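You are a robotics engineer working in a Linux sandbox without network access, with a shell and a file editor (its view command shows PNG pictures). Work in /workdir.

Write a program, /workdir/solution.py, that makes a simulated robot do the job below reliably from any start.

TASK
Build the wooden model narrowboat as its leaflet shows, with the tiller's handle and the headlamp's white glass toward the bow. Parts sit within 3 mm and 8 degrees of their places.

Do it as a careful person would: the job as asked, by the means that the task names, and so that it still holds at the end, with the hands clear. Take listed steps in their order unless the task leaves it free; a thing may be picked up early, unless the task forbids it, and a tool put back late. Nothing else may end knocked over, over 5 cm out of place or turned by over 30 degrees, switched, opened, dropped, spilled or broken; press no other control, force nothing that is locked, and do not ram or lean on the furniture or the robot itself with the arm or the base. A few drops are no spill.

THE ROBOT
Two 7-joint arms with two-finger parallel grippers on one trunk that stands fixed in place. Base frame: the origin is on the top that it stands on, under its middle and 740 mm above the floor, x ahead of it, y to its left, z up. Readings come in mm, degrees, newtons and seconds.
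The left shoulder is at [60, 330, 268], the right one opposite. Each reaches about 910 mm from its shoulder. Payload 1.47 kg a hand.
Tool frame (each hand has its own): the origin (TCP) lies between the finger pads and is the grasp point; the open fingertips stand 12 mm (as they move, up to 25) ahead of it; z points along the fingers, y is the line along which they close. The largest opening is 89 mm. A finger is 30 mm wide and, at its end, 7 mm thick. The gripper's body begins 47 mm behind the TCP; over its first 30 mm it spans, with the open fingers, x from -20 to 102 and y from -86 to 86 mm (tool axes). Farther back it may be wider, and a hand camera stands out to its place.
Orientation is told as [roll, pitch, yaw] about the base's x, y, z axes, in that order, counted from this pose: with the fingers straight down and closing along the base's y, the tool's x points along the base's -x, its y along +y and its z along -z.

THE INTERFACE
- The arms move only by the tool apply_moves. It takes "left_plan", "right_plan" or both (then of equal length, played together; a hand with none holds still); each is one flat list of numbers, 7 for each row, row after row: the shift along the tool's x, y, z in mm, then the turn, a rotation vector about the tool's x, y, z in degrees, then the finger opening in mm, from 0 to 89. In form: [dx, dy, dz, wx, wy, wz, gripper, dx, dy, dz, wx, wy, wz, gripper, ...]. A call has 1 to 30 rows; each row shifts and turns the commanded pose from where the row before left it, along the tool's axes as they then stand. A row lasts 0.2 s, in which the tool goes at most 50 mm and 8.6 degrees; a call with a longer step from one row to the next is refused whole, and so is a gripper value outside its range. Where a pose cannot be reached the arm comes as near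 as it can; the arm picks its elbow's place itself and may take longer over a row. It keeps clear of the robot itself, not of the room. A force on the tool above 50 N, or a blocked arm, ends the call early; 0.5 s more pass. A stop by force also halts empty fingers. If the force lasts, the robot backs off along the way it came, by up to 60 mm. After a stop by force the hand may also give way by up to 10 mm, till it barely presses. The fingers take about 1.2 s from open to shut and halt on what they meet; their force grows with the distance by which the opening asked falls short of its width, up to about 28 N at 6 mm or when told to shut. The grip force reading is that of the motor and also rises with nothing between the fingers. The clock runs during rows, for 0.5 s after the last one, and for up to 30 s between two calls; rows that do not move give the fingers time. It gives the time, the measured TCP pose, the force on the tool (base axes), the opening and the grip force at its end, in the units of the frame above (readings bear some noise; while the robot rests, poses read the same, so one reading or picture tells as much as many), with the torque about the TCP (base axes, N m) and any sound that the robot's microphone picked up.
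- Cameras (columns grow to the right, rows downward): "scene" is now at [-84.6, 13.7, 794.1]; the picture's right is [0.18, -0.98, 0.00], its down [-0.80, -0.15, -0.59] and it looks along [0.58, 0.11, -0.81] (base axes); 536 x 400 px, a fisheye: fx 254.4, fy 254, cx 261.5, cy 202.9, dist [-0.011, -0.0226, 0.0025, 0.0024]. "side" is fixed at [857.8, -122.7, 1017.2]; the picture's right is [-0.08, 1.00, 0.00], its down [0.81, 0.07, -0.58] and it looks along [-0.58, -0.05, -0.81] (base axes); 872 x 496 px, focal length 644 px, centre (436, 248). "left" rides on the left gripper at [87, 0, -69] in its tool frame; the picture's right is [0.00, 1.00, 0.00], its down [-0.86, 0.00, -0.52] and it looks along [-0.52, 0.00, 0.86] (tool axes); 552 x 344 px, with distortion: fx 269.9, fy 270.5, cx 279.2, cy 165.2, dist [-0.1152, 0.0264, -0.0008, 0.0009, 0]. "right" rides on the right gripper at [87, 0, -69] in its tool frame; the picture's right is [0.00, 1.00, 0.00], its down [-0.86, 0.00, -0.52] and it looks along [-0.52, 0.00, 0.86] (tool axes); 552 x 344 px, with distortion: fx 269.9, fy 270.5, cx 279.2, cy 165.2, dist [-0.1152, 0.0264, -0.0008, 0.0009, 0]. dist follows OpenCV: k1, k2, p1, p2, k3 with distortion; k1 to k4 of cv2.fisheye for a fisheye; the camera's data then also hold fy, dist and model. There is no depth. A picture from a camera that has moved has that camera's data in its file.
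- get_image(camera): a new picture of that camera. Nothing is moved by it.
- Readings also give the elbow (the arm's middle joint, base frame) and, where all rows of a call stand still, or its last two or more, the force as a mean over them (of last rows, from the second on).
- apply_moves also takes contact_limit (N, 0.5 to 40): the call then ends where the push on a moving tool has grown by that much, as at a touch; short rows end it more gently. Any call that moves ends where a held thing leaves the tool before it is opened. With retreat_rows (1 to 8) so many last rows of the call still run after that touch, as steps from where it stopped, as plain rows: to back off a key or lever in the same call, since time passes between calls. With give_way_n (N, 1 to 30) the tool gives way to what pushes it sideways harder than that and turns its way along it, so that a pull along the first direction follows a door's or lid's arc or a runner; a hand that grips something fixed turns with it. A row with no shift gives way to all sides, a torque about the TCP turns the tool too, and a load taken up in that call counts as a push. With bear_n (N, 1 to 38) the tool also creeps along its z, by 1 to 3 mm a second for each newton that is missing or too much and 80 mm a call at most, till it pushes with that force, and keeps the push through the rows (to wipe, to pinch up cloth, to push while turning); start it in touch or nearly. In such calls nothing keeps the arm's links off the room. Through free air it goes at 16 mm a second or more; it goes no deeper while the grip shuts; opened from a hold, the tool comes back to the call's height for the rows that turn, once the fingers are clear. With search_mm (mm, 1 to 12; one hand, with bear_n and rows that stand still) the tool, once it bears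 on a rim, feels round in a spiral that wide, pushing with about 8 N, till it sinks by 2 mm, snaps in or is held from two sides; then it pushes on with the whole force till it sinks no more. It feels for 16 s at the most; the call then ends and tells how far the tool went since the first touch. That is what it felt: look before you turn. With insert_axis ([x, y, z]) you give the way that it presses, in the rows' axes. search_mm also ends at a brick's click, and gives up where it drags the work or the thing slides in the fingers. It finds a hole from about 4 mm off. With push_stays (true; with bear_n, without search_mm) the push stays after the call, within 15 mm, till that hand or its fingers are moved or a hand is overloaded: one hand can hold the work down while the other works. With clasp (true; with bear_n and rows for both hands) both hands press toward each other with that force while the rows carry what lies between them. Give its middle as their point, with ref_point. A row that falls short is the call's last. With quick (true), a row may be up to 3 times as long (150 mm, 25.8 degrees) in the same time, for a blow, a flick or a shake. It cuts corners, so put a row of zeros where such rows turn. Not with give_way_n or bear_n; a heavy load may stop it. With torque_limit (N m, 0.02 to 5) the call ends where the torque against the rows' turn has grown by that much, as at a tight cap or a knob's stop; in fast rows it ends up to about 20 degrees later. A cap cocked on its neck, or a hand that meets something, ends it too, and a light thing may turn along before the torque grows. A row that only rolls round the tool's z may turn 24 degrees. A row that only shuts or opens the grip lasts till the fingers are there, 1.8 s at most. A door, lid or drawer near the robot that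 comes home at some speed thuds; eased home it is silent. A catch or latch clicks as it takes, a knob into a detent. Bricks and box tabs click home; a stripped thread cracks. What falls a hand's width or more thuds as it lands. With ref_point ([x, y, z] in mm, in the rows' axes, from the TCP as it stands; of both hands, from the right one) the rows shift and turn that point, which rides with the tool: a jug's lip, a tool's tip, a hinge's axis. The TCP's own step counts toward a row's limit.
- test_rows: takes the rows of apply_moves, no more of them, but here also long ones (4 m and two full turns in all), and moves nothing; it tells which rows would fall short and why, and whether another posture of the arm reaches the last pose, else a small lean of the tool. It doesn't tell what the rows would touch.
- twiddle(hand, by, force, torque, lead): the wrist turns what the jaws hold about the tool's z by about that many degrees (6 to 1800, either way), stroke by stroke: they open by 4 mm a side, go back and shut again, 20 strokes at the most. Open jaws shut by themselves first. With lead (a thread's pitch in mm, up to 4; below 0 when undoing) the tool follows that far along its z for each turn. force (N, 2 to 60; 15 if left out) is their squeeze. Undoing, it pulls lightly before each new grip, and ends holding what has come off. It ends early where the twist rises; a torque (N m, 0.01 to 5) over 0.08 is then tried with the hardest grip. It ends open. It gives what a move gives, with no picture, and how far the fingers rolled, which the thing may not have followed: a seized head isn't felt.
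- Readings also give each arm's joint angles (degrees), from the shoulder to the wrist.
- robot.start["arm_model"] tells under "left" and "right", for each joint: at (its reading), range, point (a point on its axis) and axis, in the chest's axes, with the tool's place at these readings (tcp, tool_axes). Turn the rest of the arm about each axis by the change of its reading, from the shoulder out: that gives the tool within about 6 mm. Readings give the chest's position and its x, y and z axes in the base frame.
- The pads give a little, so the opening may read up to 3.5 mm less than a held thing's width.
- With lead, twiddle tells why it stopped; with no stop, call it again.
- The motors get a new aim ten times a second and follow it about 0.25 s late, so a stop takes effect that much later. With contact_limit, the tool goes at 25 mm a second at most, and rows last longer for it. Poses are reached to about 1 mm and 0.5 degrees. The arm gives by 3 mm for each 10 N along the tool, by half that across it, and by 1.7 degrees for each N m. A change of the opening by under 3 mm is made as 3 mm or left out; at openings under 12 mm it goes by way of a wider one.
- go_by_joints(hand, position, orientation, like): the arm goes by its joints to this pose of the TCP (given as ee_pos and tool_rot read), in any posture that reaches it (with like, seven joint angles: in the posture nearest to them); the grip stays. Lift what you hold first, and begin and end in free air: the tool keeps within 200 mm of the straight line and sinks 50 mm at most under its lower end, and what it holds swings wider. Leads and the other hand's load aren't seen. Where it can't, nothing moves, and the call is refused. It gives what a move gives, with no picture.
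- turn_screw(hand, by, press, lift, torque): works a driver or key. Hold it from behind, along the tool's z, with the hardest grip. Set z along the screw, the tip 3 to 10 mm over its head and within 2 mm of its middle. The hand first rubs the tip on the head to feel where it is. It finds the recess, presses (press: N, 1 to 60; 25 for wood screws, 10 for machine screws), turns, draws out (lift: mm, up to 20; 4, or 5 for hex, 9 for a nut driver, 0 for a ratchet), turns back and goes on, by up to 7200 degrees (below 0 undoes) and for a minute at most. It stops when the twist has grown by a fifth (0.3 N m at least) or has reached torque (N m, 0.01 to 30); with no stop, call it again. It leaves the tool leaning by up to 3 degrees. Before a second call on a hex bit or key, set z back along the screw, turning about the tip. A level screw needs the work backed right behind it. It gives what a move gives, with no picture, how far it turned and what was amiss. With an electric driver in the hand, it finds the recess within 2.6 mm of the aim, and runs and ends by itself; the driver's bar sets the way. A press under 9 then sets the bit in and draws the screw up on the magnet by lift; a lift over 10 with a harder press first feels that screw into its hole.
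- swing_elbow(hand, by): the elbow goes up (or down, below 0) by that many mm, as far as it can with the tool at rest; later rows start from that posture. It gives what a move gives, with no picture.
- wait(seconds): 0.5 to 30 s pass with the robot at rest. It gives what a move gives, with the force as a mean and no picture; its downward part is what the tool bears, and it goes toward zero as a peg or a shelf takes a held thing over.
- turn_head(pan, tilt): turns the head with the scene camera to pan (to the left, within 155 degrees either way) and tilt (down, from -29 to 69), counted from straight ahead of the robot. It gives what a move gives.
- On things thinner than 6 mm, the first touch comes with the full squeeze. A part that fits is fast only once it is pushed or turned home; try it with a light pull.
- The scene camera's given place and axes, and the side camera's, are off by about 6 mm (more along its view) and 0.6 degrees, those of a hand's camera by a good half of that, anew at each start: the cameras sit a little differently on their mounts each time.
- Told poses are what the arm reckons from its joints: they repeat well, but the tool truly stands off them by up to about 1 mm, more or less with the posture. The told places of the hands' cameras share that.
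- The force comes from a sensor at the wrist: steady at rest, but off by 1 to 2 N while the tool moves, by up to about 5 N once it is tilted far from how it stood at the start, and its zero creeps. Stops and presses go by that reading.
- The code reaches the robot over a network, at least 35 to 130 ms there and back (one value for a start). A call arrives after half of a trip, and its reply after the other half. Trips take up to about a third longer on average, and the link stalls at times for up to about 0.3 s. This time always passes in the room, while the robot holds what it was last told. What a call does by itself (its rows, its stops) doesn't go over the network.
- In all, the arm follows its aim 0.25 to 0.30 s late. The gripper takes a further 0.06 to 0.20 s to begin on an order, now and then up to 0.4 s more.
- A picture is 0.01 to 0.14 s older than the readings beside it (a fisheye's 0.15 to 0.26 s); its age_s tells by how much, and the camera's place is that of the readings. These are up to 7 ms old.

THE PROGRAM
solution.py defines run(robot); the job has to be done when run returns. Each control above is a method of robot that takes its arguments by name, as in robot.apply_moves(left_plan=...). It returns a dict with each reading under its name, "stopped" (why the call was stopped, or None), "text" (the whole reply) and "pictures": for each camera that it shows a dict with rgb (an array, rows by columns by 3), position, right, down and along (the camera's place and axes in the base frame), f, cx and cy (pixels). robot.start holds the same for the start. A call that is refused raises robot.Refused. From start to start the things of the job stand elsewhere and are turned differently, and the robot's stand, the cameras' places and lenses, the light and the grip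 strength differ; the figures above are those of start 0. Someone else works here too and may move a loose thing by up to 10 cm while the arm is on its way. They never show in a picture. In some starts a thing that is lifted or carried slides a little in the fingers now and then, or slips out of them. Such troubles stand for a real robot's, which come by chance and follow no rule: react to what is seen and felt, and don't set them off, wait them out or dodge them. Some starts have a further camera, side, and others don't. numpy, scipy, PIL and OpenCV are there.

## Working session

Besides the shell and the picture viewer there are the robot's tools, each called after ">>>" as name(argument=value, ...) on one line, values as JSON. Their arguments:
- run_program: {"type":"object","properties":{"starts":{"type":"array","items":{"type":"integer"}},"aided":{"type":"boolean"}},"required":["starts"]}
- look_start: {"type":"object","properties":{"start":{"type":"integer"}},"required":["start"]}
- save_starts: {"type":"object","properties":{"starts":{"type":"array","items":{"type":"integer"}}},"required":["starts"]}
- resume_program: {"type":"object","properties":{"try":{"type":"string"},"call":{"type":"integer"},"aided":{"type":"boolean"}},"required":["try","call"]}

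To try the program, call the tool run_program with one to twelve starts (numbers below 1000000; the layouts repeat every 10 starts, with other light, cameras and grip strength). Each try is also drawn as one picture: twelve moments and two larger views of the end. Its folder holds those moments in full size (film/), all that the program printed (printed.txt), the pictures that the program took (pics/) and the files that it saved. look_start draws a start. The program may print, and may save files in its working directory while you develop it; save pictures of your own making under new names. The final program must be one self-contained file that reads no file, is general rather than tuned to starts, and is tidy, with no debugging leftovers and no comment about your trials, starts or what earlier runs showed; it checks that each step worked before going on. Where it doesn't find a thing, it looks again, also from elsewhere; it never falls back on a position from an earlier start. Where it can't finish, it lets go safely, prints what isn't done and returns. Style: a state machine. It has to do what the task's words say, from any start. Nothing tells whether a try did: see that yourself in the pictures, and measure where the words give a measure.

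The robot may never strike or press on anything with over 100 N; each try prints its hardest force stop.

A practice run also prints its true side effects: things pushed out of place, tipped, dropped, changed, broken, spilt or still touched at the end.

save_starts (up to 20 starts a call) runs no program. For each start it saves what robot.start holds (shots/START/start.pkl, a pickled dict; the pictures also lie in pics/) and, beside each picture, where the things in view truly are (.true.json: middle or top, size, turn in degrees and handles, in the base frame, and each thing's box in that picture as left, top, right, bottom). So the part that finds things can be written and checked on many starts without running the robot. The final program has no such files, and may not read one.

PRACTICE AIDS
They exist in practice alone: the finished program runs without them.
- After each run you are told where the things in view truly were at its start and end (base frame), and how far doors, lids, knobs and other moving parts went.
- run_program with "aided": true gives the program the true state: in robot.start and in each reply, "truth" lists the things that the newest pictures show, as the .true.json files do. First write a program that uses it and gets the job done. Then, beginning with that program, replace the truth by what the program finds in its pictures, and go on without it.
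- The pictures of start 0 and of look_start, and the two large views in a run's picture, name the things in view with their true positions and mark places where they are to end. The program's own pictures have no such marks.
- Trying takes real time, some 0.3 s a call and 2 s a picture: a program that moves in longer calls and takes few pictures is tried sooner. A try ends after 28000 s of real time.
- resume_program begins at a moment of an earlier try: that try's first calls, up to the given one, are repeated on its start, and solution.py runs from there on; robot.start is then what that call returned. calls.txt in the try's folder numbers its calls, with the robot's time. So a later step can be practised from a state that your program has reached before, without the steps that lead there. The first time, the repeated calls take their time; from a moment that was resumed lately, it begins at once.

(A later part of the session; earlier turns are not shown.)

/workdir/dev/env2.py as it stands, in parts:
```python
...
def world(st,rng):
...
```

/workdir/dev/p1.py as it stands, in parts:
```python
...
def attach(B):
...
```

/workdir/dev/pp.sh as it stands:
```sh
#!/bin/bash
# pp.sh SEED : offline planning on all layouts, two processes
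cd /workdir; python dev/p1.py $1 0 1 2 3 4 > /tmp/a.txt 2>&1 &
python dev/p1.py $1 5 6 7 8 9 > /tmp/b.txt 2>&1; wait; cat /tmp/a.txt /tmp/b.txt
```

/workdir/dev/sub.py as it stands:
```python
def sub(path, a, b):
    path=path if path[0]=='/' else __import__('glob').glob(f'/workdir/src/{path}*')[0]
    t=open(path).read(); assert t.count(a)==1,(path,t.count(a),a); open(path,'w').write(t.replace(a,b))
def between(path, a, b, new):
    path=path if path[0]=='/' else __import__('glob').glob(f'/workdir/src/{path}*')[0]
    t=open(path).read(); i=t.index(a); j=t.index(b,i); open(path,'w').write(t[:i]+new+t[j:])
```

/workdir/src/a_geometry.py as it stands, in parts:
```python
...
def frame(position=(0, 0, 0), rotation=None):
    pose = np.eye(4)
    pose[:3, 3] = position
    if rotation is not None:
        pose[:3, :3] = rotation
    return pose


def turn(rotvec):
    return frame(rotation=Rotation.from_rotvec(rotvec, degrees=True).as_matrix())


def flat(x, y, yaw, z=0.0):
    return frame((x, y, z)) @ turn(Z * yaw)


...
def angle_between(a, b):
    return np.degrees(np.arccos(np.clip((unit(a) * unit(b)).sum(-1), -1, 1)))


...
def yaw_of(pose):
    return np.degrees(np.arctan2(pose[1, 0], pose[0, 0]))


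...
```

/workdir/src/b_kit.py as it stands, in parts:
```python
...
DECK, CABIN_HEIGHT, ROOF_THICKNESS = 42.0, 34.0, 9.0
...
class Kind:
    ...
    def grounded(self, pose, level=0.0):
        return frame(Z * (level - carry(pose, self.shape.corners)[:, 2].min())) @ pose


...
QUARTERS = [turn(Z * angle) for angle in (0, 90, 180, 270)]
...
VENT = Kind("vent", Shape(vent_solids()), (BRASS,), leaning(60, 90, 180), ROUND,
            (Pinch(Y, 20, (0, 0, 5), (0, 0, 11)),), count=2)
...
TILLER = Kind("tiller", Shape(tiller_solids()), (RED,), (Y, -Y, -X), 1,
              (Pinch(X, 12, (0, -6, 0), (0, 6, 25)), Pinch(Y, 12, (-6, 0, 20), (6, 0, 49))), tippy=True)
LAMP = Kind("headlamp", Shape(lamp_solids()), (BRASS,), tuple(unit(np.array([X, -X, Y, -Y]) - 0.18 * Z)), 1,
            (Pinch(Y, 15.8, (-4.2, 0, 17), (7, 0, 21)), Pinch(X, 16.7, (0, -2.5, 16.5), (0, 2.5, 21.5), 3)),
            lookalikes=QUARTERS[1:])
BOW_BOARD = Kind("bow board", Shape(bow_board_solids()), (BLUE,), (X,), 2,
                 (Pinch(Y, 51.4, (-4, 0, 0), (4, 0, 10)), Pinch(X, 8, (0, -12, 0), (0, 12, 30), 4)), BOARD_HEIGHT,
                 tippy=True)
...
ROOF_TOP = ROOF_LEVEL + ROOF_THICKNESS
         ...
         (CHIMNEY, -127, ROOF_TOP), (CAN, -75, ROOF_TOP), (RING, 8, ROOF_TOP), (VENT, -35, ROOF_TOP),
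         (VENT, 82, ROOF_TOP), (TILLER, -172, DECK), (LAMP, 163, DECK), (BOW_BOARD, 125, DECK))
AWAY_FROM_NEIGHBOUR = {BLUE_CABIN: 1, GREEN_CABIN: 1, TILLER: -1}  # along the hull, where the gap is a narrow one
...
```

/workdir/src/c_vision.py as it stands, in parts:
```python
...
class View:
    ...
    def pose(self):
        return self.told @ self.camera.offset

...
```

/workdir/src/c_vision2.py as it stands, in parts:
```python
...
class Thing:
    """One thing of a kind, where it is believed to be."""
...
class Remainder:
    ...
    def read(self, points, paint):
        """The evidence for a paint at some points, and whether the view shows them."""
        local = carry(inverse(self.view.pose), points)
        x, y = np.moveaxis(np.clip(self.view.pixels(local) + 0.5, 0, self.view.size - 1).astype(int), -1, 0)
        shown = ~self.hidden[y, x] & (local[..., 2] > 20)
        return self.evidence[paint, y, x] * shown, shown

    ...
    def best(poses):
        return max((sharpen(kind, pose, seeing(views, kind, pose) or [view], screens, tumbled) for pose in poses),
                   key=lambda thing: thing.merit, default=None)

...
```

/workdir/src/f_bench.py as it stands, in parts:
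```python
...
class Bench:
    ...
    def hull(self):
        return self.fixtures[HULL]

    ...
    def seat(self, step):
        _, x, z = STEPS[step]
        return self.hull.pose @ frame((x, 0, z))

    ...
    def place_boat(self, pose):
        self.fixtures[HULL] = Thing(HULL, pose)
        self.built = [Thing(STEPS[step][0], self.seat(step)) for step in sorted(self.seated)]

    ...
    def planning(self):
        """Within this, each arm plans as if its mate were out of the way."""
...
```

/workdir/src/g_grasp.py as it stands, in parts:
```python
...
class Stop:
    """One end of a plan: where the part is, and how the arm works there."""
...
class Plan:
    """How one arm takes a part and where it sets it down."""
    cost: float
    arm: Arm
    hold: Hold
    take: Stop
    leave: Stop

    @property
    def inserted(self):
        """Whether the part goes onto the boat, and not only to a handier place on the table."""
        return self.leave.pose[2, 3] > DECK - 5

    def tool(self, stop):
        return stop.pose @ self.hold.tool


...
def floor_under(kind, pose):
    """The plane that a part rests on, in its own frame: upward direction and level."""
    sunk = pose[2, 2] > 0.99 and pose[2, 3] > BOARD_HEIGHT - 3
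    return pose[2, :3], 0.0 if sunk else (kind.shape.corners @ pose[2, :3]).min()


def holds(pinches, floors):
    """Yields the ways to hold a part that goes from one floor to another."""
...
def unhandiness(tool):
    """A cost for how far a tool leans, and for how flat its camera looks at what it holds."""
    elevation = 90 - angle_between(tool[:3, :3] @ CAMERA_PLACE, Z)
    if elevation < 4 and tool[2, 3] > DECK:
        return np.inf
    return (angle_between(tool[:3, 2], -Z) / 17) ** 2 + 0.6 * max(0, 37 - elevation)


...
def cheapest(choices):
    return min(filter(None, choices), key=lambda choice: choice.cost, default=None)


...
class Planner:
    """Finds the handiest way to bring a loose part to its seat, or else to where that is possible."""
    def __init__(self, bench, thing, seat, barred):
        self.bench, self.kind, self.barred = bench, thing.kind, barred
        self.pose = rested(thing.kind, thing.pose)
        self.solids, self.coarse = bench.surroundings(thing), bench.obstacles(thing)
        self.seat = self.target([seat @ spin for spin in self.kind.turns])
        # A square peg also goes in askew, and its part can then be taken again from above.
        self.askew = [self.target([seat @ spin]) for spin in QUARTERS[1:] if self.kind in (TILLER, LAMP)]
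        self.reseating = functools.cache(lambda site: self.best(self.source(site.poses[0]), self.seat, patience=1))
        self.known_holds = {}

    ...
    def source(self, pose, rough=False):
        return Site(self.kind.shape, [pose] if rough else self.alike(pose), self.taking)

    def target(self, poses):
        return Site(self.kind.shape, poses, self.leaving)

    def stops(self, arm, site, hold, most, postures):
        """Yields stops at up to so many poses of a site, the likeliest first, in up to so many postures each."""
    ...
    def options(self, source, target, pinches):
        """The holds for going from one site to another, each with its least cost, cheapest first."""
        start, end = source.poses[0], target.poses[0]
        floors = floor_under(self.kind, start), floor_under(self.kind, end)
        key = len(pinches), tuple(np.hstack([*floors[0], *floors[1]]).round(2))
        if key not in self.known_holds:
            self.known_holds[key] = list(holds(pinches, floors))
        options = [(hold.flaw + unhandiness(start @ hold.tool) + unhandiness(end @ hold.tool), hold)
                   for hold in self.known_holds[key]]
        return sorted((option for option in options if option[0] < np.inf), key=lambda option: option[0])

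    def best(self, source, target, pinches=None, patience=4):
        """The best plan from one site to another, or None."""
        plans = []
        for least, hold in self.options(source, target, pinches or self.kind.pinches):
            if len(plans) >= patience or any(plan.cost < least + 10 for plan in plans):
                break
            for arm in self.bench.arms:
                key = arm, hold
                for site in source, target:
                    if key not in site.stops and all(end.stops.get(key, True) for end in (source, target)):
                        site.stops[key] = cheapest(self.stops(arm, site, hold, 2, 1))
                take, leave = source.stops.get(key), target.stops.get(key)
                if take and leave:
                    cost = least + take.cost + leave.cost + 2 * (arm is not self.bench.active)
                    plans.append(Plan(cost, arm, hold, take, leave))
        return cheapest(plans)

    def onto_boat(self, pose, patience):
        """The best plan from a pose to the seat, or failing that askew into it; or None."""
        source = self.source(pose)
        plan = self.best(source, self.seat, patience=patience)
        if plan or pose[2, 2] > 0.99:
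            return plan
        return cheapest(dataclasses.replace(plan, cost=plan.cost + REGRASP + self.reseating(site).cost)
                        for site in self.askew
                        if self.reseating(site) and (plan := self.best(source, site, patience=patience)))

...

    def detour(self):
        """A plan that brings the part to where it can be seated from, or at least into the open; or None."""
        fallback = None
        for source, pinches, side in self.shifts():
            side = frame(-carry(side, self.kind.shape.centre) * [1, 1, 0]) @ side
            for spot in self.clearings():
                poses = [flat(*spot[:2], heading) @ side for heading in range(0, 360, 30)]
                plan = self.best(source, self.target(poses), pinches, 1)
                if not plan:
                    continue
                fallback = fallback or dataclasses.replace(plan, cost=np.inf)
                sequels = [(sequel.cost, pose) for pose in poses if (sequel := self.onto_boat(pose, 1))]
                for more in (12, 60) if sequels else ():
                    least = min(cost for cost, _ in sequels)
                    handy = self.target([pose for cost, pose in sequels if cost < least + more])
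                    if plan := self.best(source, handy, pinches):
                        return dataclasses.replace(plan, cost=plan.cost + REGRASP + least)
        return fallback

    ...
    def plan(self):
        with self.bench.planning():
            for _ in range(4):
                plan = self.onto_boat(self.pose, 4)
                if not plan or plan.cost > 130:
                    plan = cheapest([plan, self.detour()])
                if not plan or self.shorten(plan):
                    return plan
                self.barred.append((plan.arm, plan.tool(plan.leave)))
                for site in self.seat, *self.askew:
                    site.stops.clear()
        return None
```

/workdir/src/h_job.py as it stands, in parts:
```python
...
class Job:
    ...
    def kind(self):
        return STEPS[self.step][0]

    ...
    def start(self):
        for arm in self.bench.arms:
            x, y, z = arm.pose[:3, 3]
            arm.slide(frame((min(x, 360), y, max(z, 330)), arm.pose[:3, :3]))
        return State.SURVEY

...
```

```bash
cd /workdir && python - <<'EOF'
exec(open('/workdir/dev/sub.py').read())
sub('b_kit','(VENT, 82, ROOF_TOP), (TILLER, -172, DECK), (LAMP, 163, DECK), (BOW_BOARD, 125, DECK))','(VENT, 82, ROOF_TOP), (TILLER, -172, DECK), (BOW_BOARD, 125, DECK), (LAMP, 163, DECK))')
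sub('g_grasp','''    leave: Stop

    @property
    def inserted(self):
        """Whether the part goes onto the boat, and not only to a handier place on the table."""
        return self.leave.pose[2, 3] > DECK - 5
''','''    leave: Stop
    inserted: bool  # whether the part goes into its seat, and not only to a handier place
''')
sub('g_grasp','''                    plans.append(Plan(cost, arm, hold, take, leave))''','''                    plans.append(Plan(cost, arm, hold, take, leave, target in (self.seat, *self.askew)))''')
sub('g_grasp','''        floors = floor_under(self.kind, start), floor_under(self.kind, end)
        key = len(pinches), tuple(np.hstack([*floors[0], *floors[1]]).round(2))
        if key not in self.known_holds:
            self.known_holds[key] = list(holds(pinches, floors))
        options = [(hold.flaw + unhandiness(start @ hold.tool) + unhandiness(end @ hold.tool), hold)
                   for hold in self.known_holds[key]]
''','''        floors = floor_under(self.kind, start), floor_under(self.kind, end)
        headroom = round(min(floors[0][1] + start[2, 3], 20))  # beside a narrow support, the fingers can go lower
        key = len(pinches), headroom, tuple(np.hstack([*floors[0], *floors[1]]).round(2))
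        if key not in self.known_holds:
            self.known_holds[key] = list(holds(pinches, floors))
            if headroom > 8 and start[2, 2] < 0.99:
                self.known_holds[key] += holds(pinches, ((floors[0][0], floors[0][1] - headroom), floors[1]))
        options = [(hold.flaw + unhandiness(start @ hold.tool) + unhandiness(end @ hold.tool), hold)
                   for hold in self.known_holds[key]]
''')
sub('g_grasp','''    def detour(self):
''','''    def via_foredeck(self):
        """A plan that lays the flat bow board on the narrow foredeck, where it can be taken aslant; or None."""
        poses = [self.kind.grounded(self.bench.hull.pose @ frame(X * x) @ turn(Y * 90), DECK) for x in (152, 158)]
        poses = [pose @ QUARTERS[2 * int(self.pose[2, 0] > 0)] for pose in poses]
        poses = [pose for pose in poses if self.onto_boat(pose, 1)]
        return self.best(self.source(self.pose), self.target(poses)) if poses else None

    def detour(self):
''')
sub('g_grasp','''                if not plan or plan.cost > 130:
''','''                if not plan and self.kind is BOW_BOARD and self.pose[2, 2] < 0.7:
                    plan = self.via_foredeck()
                if not plan or (plan.inserted and plan.cost > 130):
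''')
EOF
cat dev/env2.py | head -50; ONLY="bow hea" JIG=100 dev/pp.sh 1
```

```text
exec(open('/workdir/dev/env.py').read())
NAME={'model hull':HULL,'red cabin':RED_CABIN,'blue cabin':BLUE_CABIN,'green cabin':GREEN_CABIN,'cabin roof':ROOF,'model chimney':CHIMNEY,'model water can':CAN,'mushroom vent':VENT,'model life ring':RING,'model tiller':TILLER,'bow board':BOW_BOARD,'model headlamp':LAMP,'model boat leaflet':LEAFLET,'peg board':PEG_BOARD}
class Rb: pass
def world(st,rng):
    start=pickle.load(open(f'/workdir/shots/{st}/start.pkl','rb')); rb=Rb(); rb.start=start; B=Bench(rb); T=[]
    for s in pickle.load(open(glob.glob(f'/workdir/runs/00[78]_start{st}/survey.pkl')[0],'rb')):
        T+=[t for t in s['truth'] if t not in T]
    for t in T:
        k=NAME.get(t['name']); c=np.array(t['centre'])
        if not k: continue
        R=turn(Z*t['yaw'])
        if t['tilt']>60: 
            R=k.rests[1+(k is TILLER)]; R=turn(Z*(t['yaw']+(-90 if k is TILLER else 90)-np.degrees(np.arctan2(R[1,2],R[0,2]))))@R
        elif t['tilt']>10: R=R@turn(Y*t['tilt'])
        P=frame(c-R[:3,:3]@k.shape.centre,R[:3,:3]); P=k.grounded(P,t['foot_top_z'][0])
        if k is LEAFLET: P=flat(*c[:2],t['yaw']+90)@frame((-t['size'][1]/2,0,0))
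        th=Thing(k,P)
        if k in FIXTURES: B.fixtures[k]=th
        else: B.loose.append(th)
        if k is ROOF: B.holders=moved([block(245,64,0,12,GREY)],flat(*c[:2],t['yaw']))
    return B
0 bow  r73 0/0 DET[ 244 -218]|bow  r114 30/60|head r45 30/30
1 bow  r114 30/30 DET[205 -78]|bow  l98 30/60|head l188 15/65 DET[ 428 -274] 13+1s|head l78 60/20
2 bow  rinf 15/15 DET[354 268] L5z393 10+2s|bow  rinf 0/0 DET[369 283] 5+0s|bow  rinf 0/0 DET[384 298] 4+0s|bow  rinf 0/0 DET[403 291] 6+0s|head r66 60/60 7+2s
3 bow  r58 0/0 DET[ 245 -136]|bow  r162 30/60 7+1s|head l29 0/0
4 bow  rinf 75/75 DETR[ 459 -303] 7+0s|bow  r42 0/0 DET[ 256 -123]|bow  r149 30/60 7+1s|head r39 15/15
5 bow  l49 0/0 DET[237 -45]|bow  l71 15/75|head l22 0/0
6 bow  r94 0/0 DET[ 255 -222] 4+0s|bow  r168 60/30 11+0s|head r77 60/60 6+1s
7 bow  rinf 0/0 DET[ 435 -311] 21+0s|bow  rinf 0/0 DET[ 435 -311] 25+0s|bow  rinf 0/0 DET[ 435 -311] 17+0s|bow  rinf 0/0 DET[ 435 -311] 19+0s|head r24 0/0
8 bow  l76 0/0 DET[272  31]|bow  l73 15/75|head l44 15/15
9 bow  rinf 15/15 DET[365 330] L8z288 7+2s|bow  rinf 0/0 DET[345 320] 6+0s|bow  rinf 0/0 DET[345 320] 6+0s|bow  rinf 0/0 DET[345 320] 7+0s|head l29 15/15
```

```bash
cd /workdir && sed -i "s/B.holders=moved(\[block(245,64,0,12,GREY)\],/B.holders=moved(roof_rest_solids(),/" dev/env2.py && cat > dev/h6.py <<'EOF'
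exec(open('/workdir/dev/p1.py').read().split("if __name__")[0])
for st in map(int,sys.argv[1:]):
  B=world(10+st,None); attach(B); B.loose=[u for u in B.loose if u.kind is LAMP]; B.seated=set(range(10)); B.place_boat(B.hull.pose)
  pose=BOW_BOARD.grounded(B.hull.pose@frame(X*152)@turn(Y*90),DECK); t=Thing(BOW_BOARD,pose); print(st,B.hull.pose[:2,3],yaw_of(B.hull.pose),t.centre,B.loose[0].centre)
  with B.planning():
    P=Planner(B,t,B.seat(10),[]); src=P.source(P.pose)
    for least,h in P.options(src,P.seat,BOW_BOARD.pinches):
      T=P.pose@h.tool; a=src.judge(0,h); b=[P.seat.judge(k,h) for k in (0,1)]
      ok=[[round(s.cost) for site in (src,P.seat) for s in [cheapest(P.stops(arm,site,h,2,1)) or Stop(-1,0,0,0)]] for arm in B.arms]
      print(f'{least:.0f} flaw {h.flaw:.0f} lean {angle_between(T[:3,2],-Z):.0f}/{angle_between(h.tool[:3,2],-Z):.0f} camup {T[2,0]:.1f}/{h.tool[2,0]:.1f}',h.tool[:3,3].round(),a and round(a[0].cost),[x and round(x[0].cost) for x in b],ok)
EOF
python dev/h6.py 2 7 9 | grep -v "None \[None"
```

```text
2 [264. -89.] -91.0 [ 261.08 -256.47   46.06] [ 123.   -568.     17.95]
52 flaw 24 lean 0/90 camup 0.0/1.0 [-14.   0.  17.] 4 [None, None] [[9, -1], [35, -1]]
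56 flaw 28 lean 15/75 camup -0.3/1.0 [-12.   0.  22.] 5 [None, 2] [[10, -1], [-1, 29]]
61 flaw 32 lean 75/15 camup 1.0/-0.3 [ 0.  0. 27.] 2 [None, 15] [[-1, 20], [16, -1]]
64 flaw 31 lean 30/60 camup -0.5/0.9 [-8.  0. 26.] 1 [None, 9] [[-1, -1], [-1, 33]]
65 flaw 37 lean 0/90 camup 0.0/1.0 [-19.   0.  17.] 0 [None, None] [[5, -1], [31, -1]]
69 flaw 36 lean 60/30 camup 0.9/-0.5 [-3.  0. 28.] 0 [None, 14] [[-1, -1], [19, -1]]
80 flaw 51 lean 75/15 camup 1.0/-0.3 [-5.  0. 27.] 1 [None, 2] [[-1, 7], [16, -1]]
7 [224.  27.] -92.99999999999999 [ 215.23 -140.27   46.06] [ 475.   -215.     17.95]
52 flaw 24 lean 0/90 camup 0.0/1.0 [-14.   0.  17.] 4 [None, None] [[10, -1], [22, -1]]
56 flaw 28 lean 15/75 camup -0.3/1.0 [-12.   0.  22.] 5 [None, 2] [[11, -1], [64, -1]]
61 flaw 32 lean 75/15 camup 1.0/-0.3 [ 0.  0. 27.] 2 [None, 15] [[-1, 21], [-1, 37]]
64 flaw 31 lean 30/60 camup -0.5/0.9 [-8.  0. 26.] 1 [None, 9] [[6, -1], [52, -1]]
65 flaw 37 lean 0/90 camup 0.0/1.0 [-19.   0.  17.] 0 [None, None] [[5, -1], [17, -1]]
69 flaw 36 lean 60/30 camup 0.9/-0.5 [-3.  0. 28.] 0 [None, 14] [[-1, 19], [-1, 52]]
80 flaw 51 lean 75/15 camup 1.0/-0.3 [-5.  0. 27.] 1 [None, 2] [[-1, 7], [-1, 24]]
9 [205. -20.] -89.99999999999999 [ 205.   -187.5    46.06] [ 376.   -380.     17.95]
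52 flaw 24 lean 0/90 camup 0.0/1.0 [-14.   0.  17.] 4 [None, None] [[10, -1], [57, -1]]
56 flaw 28 lean 15/75 camup -0.3/1.0 [-12.   0.  22.] 5 [None, 2] [[10, -1], [-1, -1]]
61 flaw 32 lean 75/15 camup 1.0/-0.3 [ 0.  0. 27.] 2 [None, 15] [[-1, 20], [-1, -1]]
64 flaw 31 lean 30/60 camup -0.5/0.9 [-8.  0. 26.] 1 [None, 9] [[7, -1], [-1, -1]]
65 flaw 37 lean 0/90 camup 0.0/1.0 [-19.   0.  17.] 0 [None, None] [[5, -1], [54, -1]]
69 flaw 36 lean 60/30 camup 0.9/-0.5 [-3.  0. 28.] 0 [None, 14] [[-1, 19], [-1, 66]]
80 flaw 51 lean 75/15 camup 1.0/-0.3 [-5.  0. 27.] 1 [None, 2] [[-1, 7], [-1, -1]]
```

```bash
cd /workdir && python - <<'EOF'
exec(open('/workdir/dev/sub.py').read())
between('g_grasp','    def via_foredeck(self):','    def detour(self):','')
sub('g_grasp','''                if not plan and self.kind is BOW_BOARD and self.pose[2, 2] < 0.7:
                    plan = self.via_foredeck()
                if not plan or (plan.inserted and plan.cost > 130):
''','''                if not plan or plan.cost > 130:
''')
sub('g_grasp','''        self.reseating = ''','''        # A bow board that lies flat is stood on its peg, high enough for a level hand, and then taken from above.
        self.podiums = [self.target([bench.hull.pose @ flat(x, 0, heading, level + 9) for heading in range(0, 360, 15)])
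                        for x, level in ((145, DECK), (48, ROOF_TOP))
                        if self.kind is BOW_BOARD and any(part.centre[2] > level for part in bench.built)]
        self.reseating = ''')
sub('g_grasp','''or failing that askew into it; or None."""''','''or failing that to where it is upright on the boat; or None."""''')
sub('g_grasp','''                        for site in self.askew
''','''                        for site in self.askew + self.podiums
''')
sub('g_grasp','for site in self.seat, *self.askew:','for site in self.seat, *self.askew, *self.podiums:')
EOF
ONLY="bow hea" JIG=100 dev/pp.sh 1;  ONLY="bow" JIG=200 dev/pp.sh 2
```

```text
0 bow  r156 0/90 DET[ 243 -211] 7+1s|bow  l39 0/0|head r50 30/30 3+1s
1 bow  r269 30/30 DET[ 426 -284] 6+0s|bow  r132 0/90 DET[205 -65] 5+0s|bow  l63 15/15|head l187 15/65 DET[ 428 -274] 16+0s|head l78 60/20
2 bow  r231 0/0 DET[346 270] 7+2s|bow  r146 0/90 DET[ 263 -137] 5+1s|bow  l39 0/0|head r70 60/60 7+1s
3 bow  r240 15/15 DET[ 453 -275] 5+0s|bow  r140 0/90 DET[ 245 -129]|bow  l48 0/0|head l45 0/0
4 bow  r341 75/75 DETR[ 459 -303] 10+0s|bow  r147 0/90 DET[ 256 -116] 5+0s|bow  r38 0/0|head r31 15/15
5 bow  l230 30/30 DET[ 458 -301] 15+3s|bow  r140 0/90 DET[237 -32] 5+1s|bow  l63 15/15|head l20 0/0
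6 bow  r240 15/15 DET[346 300] 6+3s|bow  r142 0/90 DET[ 255 -118] L6z589 11+7s|bow  l39 0/0|head r73 60/60 7+1s
7 bow  r158 0/90 DET[ 216 -118] L4z268 6+1s|bow  l40 0/0|head l22 0/0
8 bow  r262 45/45 DET[ 473 -328] 7+0s|bow  r132 0/90 DET[270 141] 5+0s|bow  r35 0/0|head l48 15/15 3+3s
9 bow  r244 15/15 DET[372 324] 9+2s|bow  r156 0/90 DET[ 205 -165] L5z319 5+2s|bow  l39 0/0|head r37 15/15
0 bow  r156 0/90 DET[ 243 -211] 5+0s|bow  l39 0/0
1 bow  r176 0/90 DET[205 -65] 6+0s|bow  l63 15/15
2 bow  r321 45/45 DETR[342 270] 15+1s|bow  r145 0/90 DET[ 263 -137] 5+1s|bow  l39 0/0
3 bow  r178 0/90 DET[ 245 -129] 4+0s|bow  l48 0/0
4 bow  r157 0/90 DET[ 256 -116] 4+0s|bow  r38 0/0
5 bow  l221 15/15 DET[ 455 -213] 5+1s|bow  l126 0/90 DET[242  65]|bow  l37 0/0
6 bow  r162 0/90 DET[ 255 -118] L4z268 5+1s|bow  l39 0/0
7 bow  r171 0/90 DET[ 216 -118] 4+1s|bow  l40 0/0
8 bow  l160 0/90 DET[272  44] 6+2s|bow  l35 0/0
9 bow  r179 0/90 DET[ 205 -165] 6+1s|bow  l39 0/0
```

```bash
cd /workdir; ls; ls src dev; wc -l src/*
```

```text
build.py
dev
pics
runs
sheet.py
shots
solution.py
src
start0
v
dev:
cal.pkl
cal0.py
col1.py
col2.py
d1.py
env.py
env2.py
env3.py
final_v1.py
find1.py
find2.py
find3.py
fing1.py
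fing2.py
h1.py
h2.py
h3.py
h4.py
h5.py
h6.py
held.pkl
hook.py
k1.py
k2.py
k3.py
k4.py
k5.py
k6.py
kin0.py
leaf1.py
lg.sh
lg2.sh
lib0.py
lying.pkl
m1.py
m2.py
meas1.py
meas2.py
o1.py
offL0.npy
offL0b.npy
offR4.npy
ov.py
p1.py
p2.py
p3.py
pfit.py
pp.sh
prof.py
q1.py
q2.py
q3.py
q4.py
q5.py
q6.py
q7.py
q8.py
q9.py
r1.py
rp.py
s1.py
src_021
sub.py
t1.py
t2.py
t3.py
t4.py
t5.py
t6.py
t7.py
t8.py
vis0.py

src:
a_geometry.py
b_kit.py
c_vision.py
c_vision2.py
d_body.py
e_motion.py
f_bench.py
g_grasp.py
h_job.py
   221 src/a_geometry.py
   211 src/b_kit.py
   220 src/c_vision.py
   304 src/c_vision2.py
   152 src/d_body.py
   295 src/e_motion.py
   286 src/f_bench.py
   315 src/g_grasp.py
   460 src/h_job.py
  2464 total
```

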